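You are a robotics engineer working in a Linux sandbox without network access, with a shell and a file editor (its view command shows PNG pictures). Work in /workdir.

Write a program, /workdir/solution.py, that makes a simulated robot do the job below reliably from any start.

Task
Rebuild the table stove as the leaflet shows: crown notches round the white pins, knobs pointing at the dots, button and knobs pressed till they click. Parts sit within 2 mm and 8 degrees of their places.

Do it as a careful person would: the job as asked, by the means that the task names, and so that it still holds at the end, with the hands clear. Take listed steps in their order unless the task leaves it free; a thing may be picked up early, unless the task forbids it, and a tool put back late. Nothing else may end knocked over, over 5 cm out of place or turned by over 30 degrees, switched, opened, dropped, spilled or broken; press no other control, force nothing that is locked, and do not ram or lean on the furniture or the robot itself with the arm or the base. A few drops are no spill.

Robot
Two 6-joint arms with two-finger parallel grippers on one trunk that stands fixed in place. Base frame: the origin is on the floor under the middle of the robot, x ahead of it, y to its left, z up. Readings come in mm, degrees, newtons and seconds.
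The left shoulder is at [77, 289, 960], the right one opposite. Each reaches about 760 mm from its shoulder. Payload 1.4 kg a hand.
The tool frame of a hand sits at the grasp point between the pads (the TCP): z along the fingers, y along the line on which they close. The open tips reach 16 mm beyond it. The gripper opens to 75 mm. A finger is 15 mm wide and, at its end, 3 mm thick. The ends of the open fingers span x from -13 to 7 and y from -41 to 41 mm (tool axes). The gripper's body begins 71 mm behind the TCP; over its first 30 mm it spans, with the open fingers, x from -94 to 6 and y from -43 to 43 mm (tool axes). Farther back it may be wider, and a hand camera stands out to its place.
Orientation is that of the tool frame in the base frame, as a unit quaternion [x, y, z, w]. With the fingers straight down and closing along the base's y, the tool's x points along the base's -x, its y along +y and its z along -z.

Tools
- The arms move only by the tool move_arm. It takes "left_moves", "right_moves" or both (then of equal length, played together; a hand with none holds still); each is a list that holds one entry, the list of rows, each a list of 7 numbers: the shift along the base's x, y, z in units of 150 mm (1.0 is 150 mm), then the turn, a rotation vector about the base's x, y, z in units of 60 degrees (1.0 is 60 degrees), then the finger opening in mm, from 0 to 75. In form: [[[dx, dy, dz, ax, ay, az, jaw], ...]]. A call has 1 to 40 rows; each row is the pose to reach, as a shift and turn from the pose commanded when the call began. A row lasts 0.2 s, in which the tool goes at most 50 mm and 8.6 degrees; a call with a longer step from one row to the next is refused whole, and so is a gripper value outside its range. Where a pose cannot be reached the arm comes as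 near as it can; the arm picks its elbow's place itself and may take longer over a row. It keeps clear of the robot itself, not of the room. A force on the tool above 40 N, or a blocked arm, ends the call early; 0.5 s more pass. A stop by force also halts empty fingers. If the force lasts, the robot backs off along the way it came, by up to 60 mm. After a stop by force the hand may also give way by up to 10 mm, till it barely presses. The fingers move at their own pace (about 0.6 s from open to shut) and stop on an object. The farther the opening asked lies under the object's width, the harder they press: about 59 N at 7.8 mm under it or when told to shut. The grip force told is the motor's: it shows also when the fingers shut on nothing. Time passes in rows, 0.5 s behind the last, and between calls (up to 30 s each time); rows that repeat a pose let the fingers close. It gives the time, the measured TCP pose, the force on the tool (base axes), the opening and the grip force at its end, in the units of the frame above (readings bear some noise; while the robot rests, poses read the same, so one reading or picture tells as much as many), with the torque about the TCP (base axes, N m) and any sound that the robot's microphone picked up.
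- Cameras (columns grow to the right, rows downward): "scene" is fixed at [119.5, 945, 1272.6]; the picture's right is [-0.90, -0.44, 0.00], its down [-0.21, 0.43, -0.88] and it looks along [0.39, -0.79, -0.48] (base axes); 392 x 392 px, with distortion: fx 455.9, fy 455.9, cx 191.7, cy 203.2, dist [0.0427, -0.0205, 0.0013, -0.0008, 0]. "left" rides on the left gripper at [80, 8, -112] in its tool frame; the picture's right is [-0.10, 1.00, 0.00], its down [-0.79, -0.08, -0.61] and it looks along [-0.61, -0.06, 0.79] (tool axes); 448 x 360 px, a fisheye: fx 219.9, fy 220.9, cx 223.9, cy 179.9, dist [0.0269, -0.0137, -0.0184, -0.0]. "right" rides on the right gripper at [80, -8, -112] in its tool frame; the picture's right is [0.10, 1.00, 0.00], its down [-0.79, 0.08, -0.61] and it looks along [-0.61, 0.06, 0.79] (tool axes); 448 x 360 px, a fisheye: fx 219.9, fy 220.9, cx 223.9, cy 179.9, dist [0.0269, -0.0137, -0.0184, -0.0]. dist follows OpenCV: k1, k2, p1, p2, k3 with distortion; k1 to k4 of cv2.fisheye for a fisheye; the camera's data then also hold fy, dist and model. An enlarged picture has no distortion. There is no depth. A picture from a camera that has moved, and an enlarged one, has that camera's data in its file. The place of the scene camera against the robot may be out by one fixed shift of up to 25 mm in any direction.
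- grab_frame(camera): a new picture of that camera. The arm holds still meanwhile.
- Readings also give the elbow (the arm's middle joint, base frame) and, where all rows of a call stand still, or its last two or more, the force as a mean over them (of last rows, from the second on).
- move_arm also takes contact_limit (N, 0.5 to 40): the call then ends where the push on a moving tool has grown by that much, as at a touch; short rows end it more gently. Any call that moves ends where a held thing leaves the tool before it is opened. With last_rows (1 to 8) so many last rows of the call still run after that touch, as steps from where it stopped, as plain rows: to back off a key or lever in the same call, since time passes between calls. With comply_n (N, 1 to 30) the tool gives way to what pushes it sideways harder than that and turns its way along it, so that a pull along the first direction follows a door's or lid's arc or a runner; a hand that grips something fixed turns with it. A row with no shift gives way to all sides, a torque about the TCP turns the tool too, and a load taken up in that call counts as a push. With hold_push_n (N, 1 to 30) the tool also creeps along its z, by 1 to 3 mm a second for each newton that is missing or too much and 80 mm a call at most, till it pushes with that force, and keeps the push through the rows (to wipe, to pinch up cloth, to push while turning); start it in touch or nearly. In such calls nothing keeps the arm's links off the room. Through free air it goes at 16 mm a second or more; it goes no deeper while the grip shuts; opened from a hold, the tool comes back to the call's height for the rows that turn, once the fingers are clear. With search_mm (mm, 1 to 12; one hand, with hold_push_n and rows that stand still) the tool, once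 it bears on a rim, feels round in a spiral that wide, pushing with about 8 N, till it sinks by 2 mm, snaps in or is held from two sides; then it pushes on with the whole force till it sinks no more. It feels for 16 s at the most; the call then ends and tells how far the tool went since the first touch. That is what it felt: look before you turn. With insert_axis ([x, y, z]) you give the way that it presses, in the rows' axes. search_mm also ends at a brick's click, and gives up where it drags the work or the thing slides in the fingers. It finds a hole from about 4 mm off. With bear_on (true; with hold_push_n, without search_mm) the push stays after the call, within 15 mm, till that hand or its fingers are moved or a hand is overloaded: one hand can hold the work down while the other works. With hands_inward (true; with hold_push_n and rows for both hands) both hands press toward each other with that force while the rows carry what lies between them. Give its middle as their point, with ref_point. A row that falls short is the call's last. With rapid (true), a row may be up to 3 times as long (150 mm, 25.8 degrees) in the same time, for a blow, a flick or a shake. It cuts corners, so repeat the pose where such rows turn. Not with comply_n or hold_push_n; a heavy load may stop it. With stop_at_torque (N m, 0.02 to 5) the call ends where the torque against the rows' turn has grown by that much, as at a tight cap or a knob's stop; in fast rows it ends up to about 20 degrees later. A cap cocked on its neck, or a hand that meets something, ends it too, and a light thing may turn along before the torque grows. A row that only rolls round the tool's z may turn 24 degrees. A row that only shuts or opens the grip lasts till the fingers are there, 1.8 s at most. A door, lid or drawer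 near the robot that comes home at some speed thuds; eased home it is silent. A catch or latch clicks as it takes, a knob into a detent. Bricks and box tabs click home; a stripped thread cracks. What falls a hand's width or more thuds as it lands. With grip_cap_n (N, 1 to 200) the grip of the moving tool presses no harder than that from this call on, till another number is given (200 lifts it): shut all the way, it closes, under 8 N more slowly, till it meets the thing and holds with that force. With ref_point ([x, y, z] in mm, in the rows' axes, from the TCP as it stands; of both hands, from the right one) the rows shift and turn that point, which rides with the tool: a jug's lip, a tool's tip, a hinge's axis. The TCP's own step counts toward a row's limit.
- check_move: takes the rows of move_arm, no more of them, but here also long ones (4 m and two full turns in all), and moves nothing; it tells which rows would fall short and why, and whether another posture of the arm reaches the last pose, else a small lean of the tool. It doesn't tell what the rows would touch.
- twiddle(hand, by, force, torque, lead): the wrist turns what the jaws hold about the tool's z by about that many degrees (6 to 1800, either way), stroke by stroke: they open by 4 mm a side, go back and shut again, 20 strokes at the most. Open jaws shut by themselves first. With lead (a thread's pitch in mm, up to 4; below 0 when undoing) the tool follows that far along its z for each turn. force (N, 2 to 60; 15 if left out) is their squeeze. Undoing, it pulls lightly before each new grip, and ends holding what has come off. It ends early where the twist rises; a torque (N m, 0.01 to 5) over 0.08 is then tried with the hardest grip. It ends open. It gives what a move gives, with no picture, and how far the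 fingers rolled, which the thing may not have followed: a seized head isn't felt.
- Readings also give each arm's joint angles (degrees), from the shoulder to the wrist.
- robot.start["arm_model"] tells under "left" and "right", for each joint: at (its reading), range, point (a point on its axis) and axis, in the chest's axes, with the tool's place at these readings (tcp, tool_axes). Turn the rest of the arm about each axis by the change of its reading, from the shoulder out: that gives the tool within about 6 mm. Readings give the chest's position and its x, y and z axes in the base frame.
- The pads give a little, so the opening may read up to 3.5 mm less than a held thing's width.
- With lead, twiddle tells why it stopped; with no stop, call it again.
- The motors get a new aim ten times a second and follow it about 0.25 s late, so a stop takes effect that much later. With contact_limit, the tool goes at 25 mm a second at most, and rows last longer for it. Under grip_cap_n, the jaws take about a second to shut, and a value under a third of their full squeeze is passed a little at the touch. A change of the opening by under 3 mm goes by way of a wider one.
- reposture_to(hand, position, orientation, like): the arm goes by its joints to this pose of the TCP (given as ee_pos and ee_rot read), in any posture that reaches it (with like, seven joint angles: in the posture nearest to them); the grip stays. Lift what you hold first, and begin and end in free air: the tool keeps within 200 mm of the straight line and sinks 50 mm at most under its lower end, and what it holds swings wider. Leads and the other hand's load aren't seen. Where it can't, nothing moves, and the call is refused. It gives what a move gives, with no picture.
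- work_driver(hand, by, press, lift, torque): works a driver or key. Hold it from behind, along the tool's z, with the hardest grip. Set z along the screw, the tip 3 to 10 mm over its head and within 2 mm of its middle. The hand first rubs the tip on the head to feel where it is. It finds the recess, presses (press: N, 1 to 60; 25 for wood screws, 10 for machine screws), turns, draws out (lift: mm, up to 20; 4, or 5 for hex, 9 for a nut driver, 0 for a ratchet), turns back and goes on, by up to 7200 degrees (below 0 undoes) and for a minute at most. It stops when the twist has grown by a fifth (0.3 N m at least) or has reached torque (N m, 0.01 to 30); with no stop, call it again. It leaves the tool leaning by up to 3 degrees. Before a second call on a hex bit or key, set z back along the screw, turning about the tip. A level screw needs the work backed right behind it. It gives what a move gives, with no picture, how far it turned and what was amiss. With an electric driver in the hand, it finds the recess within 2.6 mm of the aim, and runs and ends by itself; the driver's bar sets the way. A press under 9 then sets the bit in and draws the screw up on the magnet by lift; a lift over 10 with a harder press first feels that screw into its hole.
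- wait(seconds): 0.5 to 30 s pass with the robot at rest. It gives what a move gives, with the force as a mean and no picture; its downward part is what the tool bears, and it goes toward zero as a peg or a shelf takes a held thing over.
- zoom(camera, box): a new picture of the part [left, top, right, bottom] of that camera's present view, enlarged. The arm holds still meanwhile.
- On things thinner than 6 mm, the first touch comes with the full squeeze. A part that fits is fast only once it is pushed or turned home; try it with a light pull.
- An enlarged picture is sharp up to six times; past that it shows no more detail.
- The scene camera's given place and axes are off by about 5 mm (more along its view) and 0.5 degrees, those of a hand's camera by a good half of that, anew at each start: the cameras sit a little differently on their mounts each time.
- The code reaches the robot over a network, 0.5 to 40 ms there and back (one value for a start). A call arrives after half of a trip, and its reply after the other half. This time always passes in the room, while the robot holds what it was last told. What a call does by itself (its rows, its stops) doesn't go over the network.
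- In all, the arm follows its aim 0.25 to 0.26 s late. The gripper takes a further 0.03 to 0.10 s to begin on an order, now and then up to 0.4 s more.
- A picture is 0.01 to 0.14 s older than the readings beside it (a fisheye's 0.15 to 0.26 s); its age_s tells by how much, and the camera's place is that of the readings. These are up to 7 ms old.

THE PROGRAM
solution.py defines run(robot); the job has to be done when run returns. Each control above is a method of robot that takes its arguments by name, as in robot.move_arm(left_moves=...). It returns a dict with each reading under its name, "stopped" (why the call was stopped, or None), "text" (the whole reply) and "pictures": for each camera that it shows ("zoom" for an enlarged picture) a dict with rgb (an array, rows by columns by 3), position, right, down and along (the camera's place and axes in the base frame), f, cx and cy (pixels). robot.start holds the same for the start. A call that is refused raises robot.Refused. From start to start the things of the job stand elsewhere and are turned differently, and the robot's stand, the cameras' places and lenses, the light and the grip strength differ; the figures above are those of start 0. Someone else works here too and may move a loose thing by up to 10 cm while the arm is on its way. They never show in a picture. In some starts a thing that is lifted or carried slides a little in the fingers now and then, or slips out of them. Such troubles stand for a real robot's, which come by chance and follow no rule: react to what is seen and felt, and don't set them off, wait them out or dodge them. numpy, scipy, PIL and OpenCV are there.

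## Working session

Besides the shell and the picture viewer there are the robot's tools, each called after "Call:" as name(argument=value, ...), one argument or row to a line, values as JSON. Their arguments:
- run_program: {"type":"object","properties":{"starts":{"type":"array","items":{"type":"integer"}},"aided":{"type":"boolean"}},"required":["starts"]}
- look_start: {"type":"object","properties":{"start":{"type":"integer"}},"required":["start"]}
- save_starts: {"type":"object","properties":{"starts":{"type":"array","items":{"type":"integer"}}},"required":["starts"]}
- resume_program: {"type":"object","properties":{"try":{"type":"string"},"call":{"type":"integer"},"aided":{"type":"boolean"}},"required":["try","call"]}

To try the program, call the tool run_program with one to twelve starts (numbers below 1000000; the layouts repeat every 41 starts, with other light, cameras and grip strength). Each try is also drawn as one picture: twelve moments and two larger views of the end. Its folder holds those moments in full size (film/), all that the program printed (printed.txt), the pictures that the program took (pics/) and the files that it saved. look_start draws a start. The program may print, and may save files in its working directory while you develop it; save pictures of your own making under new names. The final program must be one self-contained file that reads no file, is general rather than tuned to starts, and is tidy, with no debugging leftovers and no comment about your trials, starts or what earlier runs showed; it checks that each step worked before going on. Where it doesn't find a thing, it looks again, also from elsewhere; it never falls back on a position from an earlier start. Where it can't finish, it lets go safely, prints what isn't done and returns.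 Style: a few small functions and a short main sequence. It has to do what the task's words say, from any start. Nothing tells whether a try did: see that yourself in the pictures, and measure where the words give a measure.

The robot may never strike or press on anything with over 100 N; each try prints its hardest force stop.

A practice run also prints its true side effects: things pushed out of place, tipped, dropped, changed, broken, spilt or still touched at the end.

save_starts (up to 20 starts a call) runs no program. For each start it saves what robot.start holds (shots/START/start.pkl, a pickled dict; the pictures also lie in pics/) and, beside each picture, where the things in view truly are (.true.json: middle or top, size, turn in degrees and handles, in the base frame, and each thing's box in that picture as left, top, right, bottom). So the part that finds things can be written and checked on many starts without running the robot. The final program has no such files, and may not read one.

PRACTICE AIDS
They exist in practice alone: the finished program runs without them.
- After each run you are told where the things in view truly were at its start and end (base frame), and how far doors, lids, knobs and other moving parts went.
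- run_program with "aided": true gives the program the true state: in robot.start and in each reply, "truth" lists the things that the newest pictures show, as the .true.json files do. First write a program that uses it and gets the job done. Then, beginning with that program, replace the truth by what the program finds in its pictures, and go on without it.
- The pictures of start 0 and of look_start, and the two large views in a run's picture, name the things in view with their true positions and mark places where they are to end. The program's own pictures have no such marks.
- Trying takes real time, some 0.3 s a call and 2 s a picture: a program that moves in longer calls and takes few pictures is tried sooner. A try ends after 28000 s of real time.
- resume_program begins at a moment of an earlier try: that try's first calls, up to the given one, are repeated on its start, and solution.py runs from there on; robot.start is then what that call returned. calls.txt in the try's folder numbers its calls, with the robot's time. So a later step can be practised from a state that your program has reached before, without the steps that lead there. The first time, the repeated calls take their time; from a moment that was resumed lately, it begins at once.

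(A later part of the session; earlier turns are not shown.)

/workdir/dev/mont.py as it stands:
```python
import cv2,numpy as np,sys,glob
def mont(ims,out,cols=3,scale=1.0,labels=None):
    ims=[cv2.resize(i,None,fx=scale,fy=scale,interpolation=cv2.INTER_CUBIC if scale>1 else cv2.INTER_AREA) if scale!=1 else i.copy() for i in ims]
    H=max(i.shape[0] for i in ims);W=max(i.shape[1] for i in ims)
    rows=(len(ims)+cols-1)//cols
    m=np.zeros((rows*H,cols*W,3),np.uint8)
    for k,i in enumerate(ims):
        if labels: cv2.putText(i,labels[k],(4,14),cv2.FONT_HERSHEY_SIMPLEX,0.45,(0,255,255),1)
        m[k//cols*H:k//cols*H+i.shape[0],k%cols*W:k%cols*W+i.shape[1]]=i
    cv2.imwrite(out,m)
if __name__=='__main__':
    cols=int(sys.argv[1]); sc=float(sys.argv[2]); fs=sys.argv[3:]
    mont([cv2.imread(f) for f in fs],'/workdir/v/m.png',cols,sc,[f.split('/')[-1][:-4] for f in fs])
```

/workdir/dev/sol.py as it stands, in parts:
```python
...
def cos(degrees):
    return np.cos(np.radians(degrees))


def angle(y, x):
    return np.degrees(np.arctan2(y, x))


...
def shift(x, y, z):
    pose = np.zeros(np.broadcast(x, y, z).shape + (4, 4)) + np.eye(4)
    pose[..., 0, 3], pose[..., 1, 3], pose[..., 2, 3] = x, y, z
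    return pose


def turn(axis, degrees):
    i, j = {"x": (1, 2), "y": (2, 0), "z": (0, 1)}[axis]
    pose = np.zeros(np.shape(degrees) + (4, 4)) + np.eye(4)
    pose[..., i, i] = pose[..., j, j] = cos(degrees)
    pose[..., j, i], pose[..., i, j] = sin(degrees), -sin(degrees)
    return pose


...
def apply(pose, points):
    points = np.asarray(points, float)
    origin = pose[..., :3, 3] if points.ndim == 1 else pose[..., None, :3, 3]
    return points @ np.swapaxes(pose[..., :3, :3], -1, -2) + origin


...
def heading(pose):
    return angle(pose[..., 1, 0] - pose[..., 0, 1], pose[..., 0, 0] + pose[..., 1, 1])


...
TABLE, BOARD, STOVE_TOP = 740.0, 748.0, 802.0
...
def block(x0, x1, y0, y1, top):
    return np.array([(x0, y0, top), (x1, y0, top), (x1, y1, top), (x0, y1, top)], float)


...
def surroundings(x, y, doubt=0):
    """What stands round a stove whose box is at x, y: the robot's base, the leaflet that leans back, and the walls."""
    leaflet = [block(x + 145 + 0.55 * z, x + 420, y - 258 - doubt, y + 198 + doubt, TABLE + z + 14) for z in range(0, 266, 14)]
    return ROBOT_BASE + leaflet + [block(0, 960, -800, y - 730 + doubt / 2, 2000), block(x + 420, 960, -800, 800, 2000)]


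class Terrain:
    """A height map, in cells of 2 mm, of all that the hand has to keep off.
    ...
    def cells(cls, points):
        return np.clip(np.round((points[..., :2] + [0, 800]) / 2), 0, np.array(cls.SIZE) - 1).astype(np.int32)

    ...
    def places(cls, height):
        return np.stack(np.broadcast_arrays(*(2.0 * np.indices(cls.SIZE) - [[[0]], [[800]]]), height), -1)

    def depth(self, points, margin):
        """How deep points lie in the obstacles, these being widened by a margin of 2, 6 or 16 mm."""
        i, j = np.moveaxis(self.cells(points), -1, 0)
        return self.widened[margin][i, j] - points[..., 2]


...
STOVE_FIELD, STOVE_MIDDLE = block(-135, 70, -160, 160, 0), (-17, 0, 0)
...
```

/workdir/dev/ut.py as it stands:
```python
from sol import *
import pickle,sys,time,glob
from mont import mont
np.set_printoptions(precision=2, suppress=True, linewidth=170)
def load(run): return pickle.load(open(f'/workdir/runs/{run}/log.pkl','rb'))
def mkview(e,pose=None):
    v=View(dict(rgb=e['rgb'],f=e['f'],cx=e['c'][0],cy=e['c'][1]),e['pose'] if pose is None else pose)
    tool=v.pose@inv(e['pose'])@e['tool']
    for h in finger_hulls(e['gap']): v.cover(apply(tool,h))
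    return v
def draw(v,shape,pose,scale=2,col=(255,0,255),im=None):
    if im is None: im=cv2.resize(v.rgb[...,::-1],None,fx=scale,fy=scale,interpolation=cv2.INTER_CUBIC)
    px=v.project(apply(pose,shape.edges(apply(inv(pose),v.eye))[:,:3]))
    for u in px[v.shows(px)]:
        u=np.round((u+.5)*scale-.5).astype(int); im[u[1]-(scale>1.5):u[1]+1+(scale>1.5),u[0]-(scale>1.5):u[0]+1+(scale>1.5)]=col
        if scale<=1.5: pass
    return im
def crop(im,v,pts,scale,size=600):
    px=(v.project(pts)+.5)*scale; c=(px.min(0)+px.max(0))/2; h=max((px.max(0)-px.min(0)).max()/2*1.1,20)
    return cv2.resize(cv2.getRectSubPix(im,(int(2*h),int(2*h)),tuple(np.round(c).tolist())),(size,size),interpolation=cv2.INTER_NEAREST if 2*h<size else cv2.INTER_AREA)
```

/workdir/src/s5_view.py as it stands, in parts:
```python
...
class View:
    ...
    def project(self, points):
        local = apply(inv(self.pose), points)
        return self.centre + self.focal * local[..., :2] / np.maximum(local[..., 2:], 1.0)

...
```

View /workdir/v/m.png

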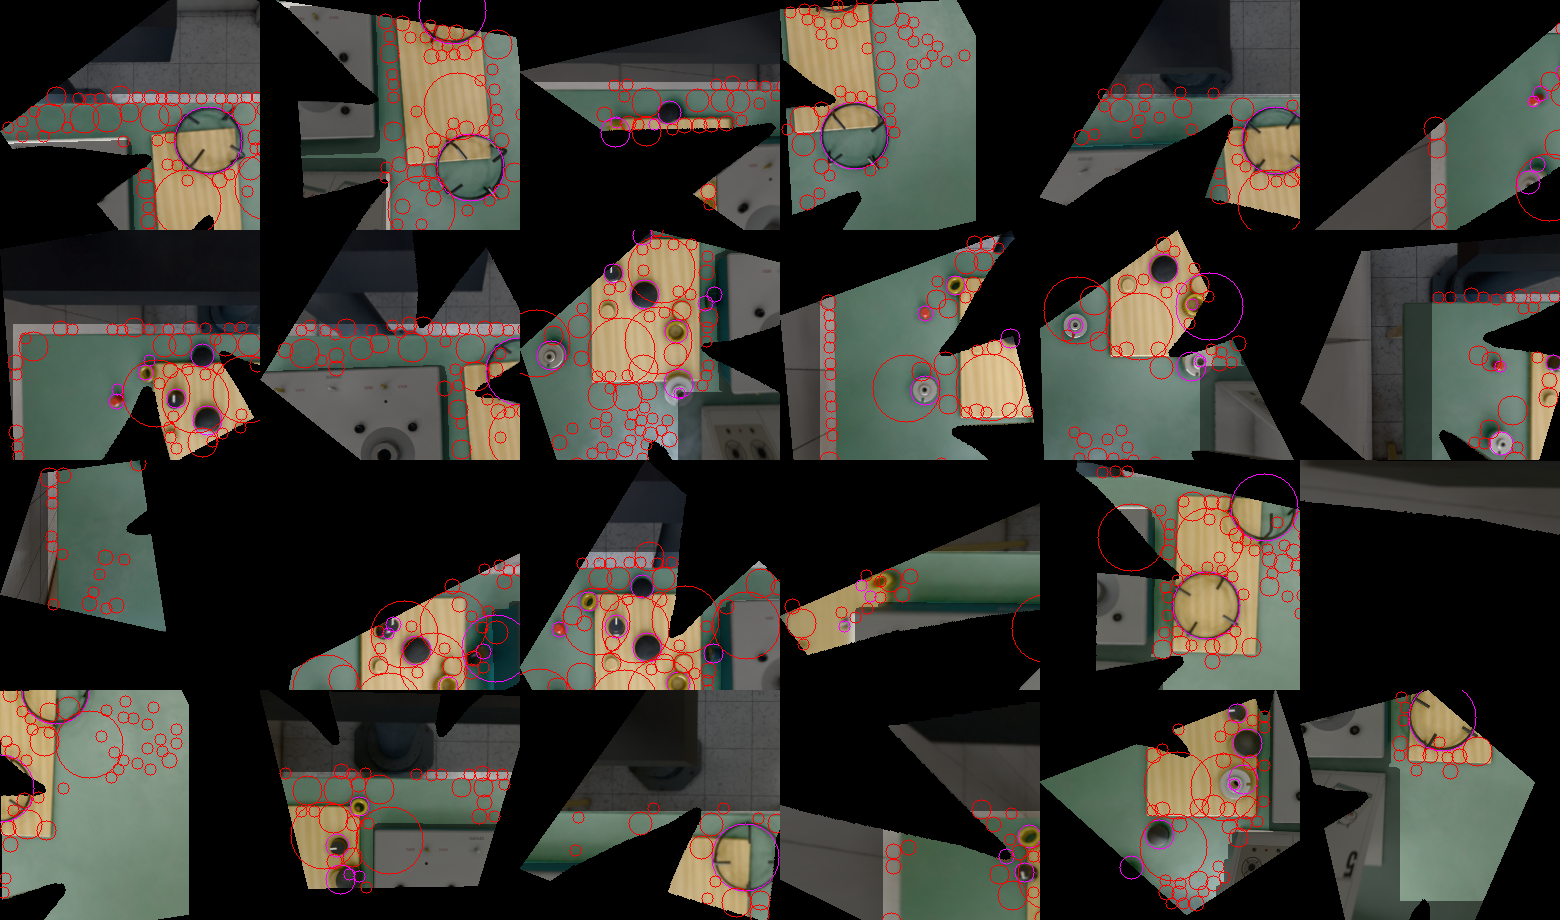

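```bash
cd /workdir/dev; cat > t16.py <<'E'
from ut import *
RADII=(9,12,16,21,26,64)
def flatten(view,height):
    px=view.project(Terrain.places(height).reshape(-1,3)).reshape(Terrain.SIZE+(2,)).astype(np.float32)
    return cv2.remap(view.tones,px,None,cv2.INTER_LINEAR,borderMode=cv2.BORDER_REPLICATE),cv2.remap(view.clear,px,None,cv2.INTER_NEAREST)>0
def roundness(tones,ok,SAT,lam):
    d=[cv2.Sobel(tones,-1,*o)/(8*np.sqrt(tones+8)) for o in ((0,1),(1,0))]
    f=((d[0]+1j*d[1])**2).sum(2)*ok; f=(f/(abs(f)+SAT**2)).astype(np.complex64)
    out=[]
    for r in RADII:
        n=int(r*.6)+3; z=2*(np.arange(-n,n+1)[:,None]+1j*np.arange(-n,n+1))
        k=np.exp(-.5*((abs(z)-r)/min(1+.08*r,3.5))**2)*np.exp(2j*np.angle(z)); k/=abs(k).sum()
        q=[]
        for a in range(4):
            kk=4*k*(np.cos(np.angle(z)-a*np.pi/2)>.707)
            q.append(cv2.filter2D(f.real,-1,kk.real)+cv2.filter2D(f.imag,-1,kk.imag))
        q=np.sort(q,0); out.append((1-lam)*q.mean(0)+lam*q[1])
    return np.array(out)
def find_board(wood,size):
    best=[]
    z=2*(np.arange(-100,101)[:,None]+1j*np.arange(-100,101))
    for a in np.arange(-12,12.5,1):
        w=z*np.exp(-1j*np.radians(a)); d=np.maximum(abs(w.real)-size[0]/2,abs(w.imag)-size[1]/2)
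        R=cv2.filter2D(wood,-1,np.clip(-d/2,-1,1)*(abs(d)<24),borderType=cv2.BORDER_CONSTANT); ij=np.unravel_index(R.argmax(),R.shape)
        best.append((R.max(),shift(*Terrain.places(BOARD)[ij])@turn('z',a)))
    return max(best,key=lambda b:b[0])
ims=[]
for run in sys.argv[1:]:
    L=load(run); S=[e for e in L if e['kind']=='cal'][0]['stove']; T=[e for e in L if e['kind']=='truth'][0]['truth']
    ter=Terrain(surroundings(*apply(S,STOVE_MIDDLE)[:2])+[apply(S,block(-148,115,-181,181,0))])
    B=[t for t in T if 'board' in t['name']]
    T=[t for t in T if not any(w in t['name'] for w in('board','table','leaflet'))]
    tiles=[]; wood=np.zeros(Terrain.SIZE,np.float32); best=wood*0; mos=np.zeros(Terrain.SIZE+(3,),np.uint8)
    for e in L:
        if e['kind']=='look' and e['tag'] and e['tag'][0]=='tile':
            v=mkview(e); P=Terrain.places(758); free=P[...,0]>apply(S,STOVE_MIDDLE)[0]-225
            for part in (0,.07,.14,.25,.4,.6): free&=ter.depth(P+part*(v.eye-P),2)<0
            tones,shown=flatten(v,758); tiles.append((tones,shown&free))
            tones,shown=flatten(v,748); q=shown*free*(v.eye[2]-748)/norm(P-v.eye,axis=2)**2; c=np.clip((tones[...,0]-tones[...,1])/(tones[...,0]+tones[...,1]+10)/.04,-1,1)
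            wood[q>best]=c[q>best]; mos[q>best]=tones[q>best][:,::-1]; best=np.maximum(best,q)
    pegs=[]
    for size in ((290,220),(320,170)):
        t=time.time(); s,b=find_board(wood,size); print(size,int(s),b[:2,3],heading(b).round(1),'%.1fs'%(time.time()-t))
        cs=Terrain.cells(apply(b,block(-size[0]/2,size[0]/2,-size[1]/2,size[1]/2,0)))[:,::-1].copy(); cv2.polylines(mos,[cs],True,(255,0,255)); cv2.fillConvexPoly(wood,cs,0)
        if size[0]==290:
            for y,r in ((76,18),(-76,13)): pegs.append(apply(b,(0,y,0))); cv2.circle(mos,tuple(Terrain.cells(pegs[-1])[::-1].tolist()),r//2+2,(255,0,0),1)
    print([(b['centre'][:2],b['yaw']) for b in B]); ims.append(mos[60:400,150:720])
    for SAT,lam in ((.25,0),(.5,0),(.25,.6),(.5,.6),(.8,.6)):
        R=np.max([roundness(t,ok,SAT,lam) for t,ok in tiles],0); M=R.max(0); found={}; false=0
        for p in pegs: cv2.circle(M,tuple(Terrain.cells(p)[::-1].tolist()),6,0,-1)
        while len(found)<11 and false<40:
            i,j=np.unravel_index(M.argmax(),M.shape); s=M[i,j]; d=[norm(P[i,j,:2]-t['centre'][:2]) for t in T]; k=np.argmin(d)
            if d[k]<25 and k not in found: found[k]=s; cv2.circle(M,(int(j),int(i)),int(T[k]['size'][0]/4+7),0,-1)
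            else: false+=1; cv2.circle(M,(int(j),int(i)),10,0,-1)
        print('  ',SAT,lam,len(found),'false',false,'weakest %.2f'%s,T[k]['name'])
mont(ims,'/workdir/v/m.png',2,1.4)
E
python3 t16.py 012_start27 012_start26 012_start1 012_start14
```

```text
(290, 220) 10376 [ 410. -146.] 1.0 1.3s
(320, 170) 9770 [420. 504.] 6.0 1.3s
[([426.0, 500.0], -85.0), ([410.0, -145.0], -90.0)]
   0.25 0 11 false 17 weakest 0.55 stove knob
   0.5 0 11 false 14 weakest 0.46 stove knob
   0.25 0.6 11 false 32 weakest 0.51 stove knob
   0.5 0.6 11 false 23 weakest 0.42 stove knob
   0.8 0.6 11 false 18 weakest 0.35 stove knob
(290, 220) 10346 [ 452. -200.] -1.0 1.1s
(320, 170) 10458 [462. 442.] -2.0 1.1s
[([463.0, 440.0], -92.0), ([460.0, -195.0], -90.0)]
   0.25 0 11 false 4 weakest 0.67 stove knob
   0.5 0 11 false 2 weakest 0.60 stove knob
   0.25 0.6 11 false 6 weakest 0.62 stove knob
   0.5 0.6 11 false 4 weakest 0.55 stove knob
   0.8 0.6 11 false 2 weakest 0.52 stove knob
(290, 220) 10195 [ 412. -142.] 1.0 1.5s
(320, 170) 10915 [418. 484.] 1.0 1.3s
[([424.0, 478.0], -90.0), ([410.0, -145.0], -90.0)]
   0.25 0 11 false 1 weakest 0.75 stove pan support
   0.5 0 11 false 0 weakest 0.73 stove pan support
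   0.25 0.6 11 false 1 weakest 0.73 stove knob
   0.5 0.6 11 false 1 weakest 0.69 stove knob
   0.8 0.6 11 false 1 weakest 0.65 stove knob
(290, 220) 10753 [ 414. -146.] 1.0 0.8s
(320, 170) 10890 [414. 488.] -2.0 0.7s
[([414.0, 485.0], -92.0), ([410.0, -145.0], -90.0)]
   0.25 0 11 false 3 weakest 0.64 large stove cap
   0.5 0 11 false 1 weakest 0.59 large stove cap
   0.25 0.6 11 false 3 weakest 0.64 stove pan support
   0.5 0.6 11 false 1 weakest 0.61 large stove cap
   0.8 0.6 11 false 1 weakest 0.56 large stove cap
```

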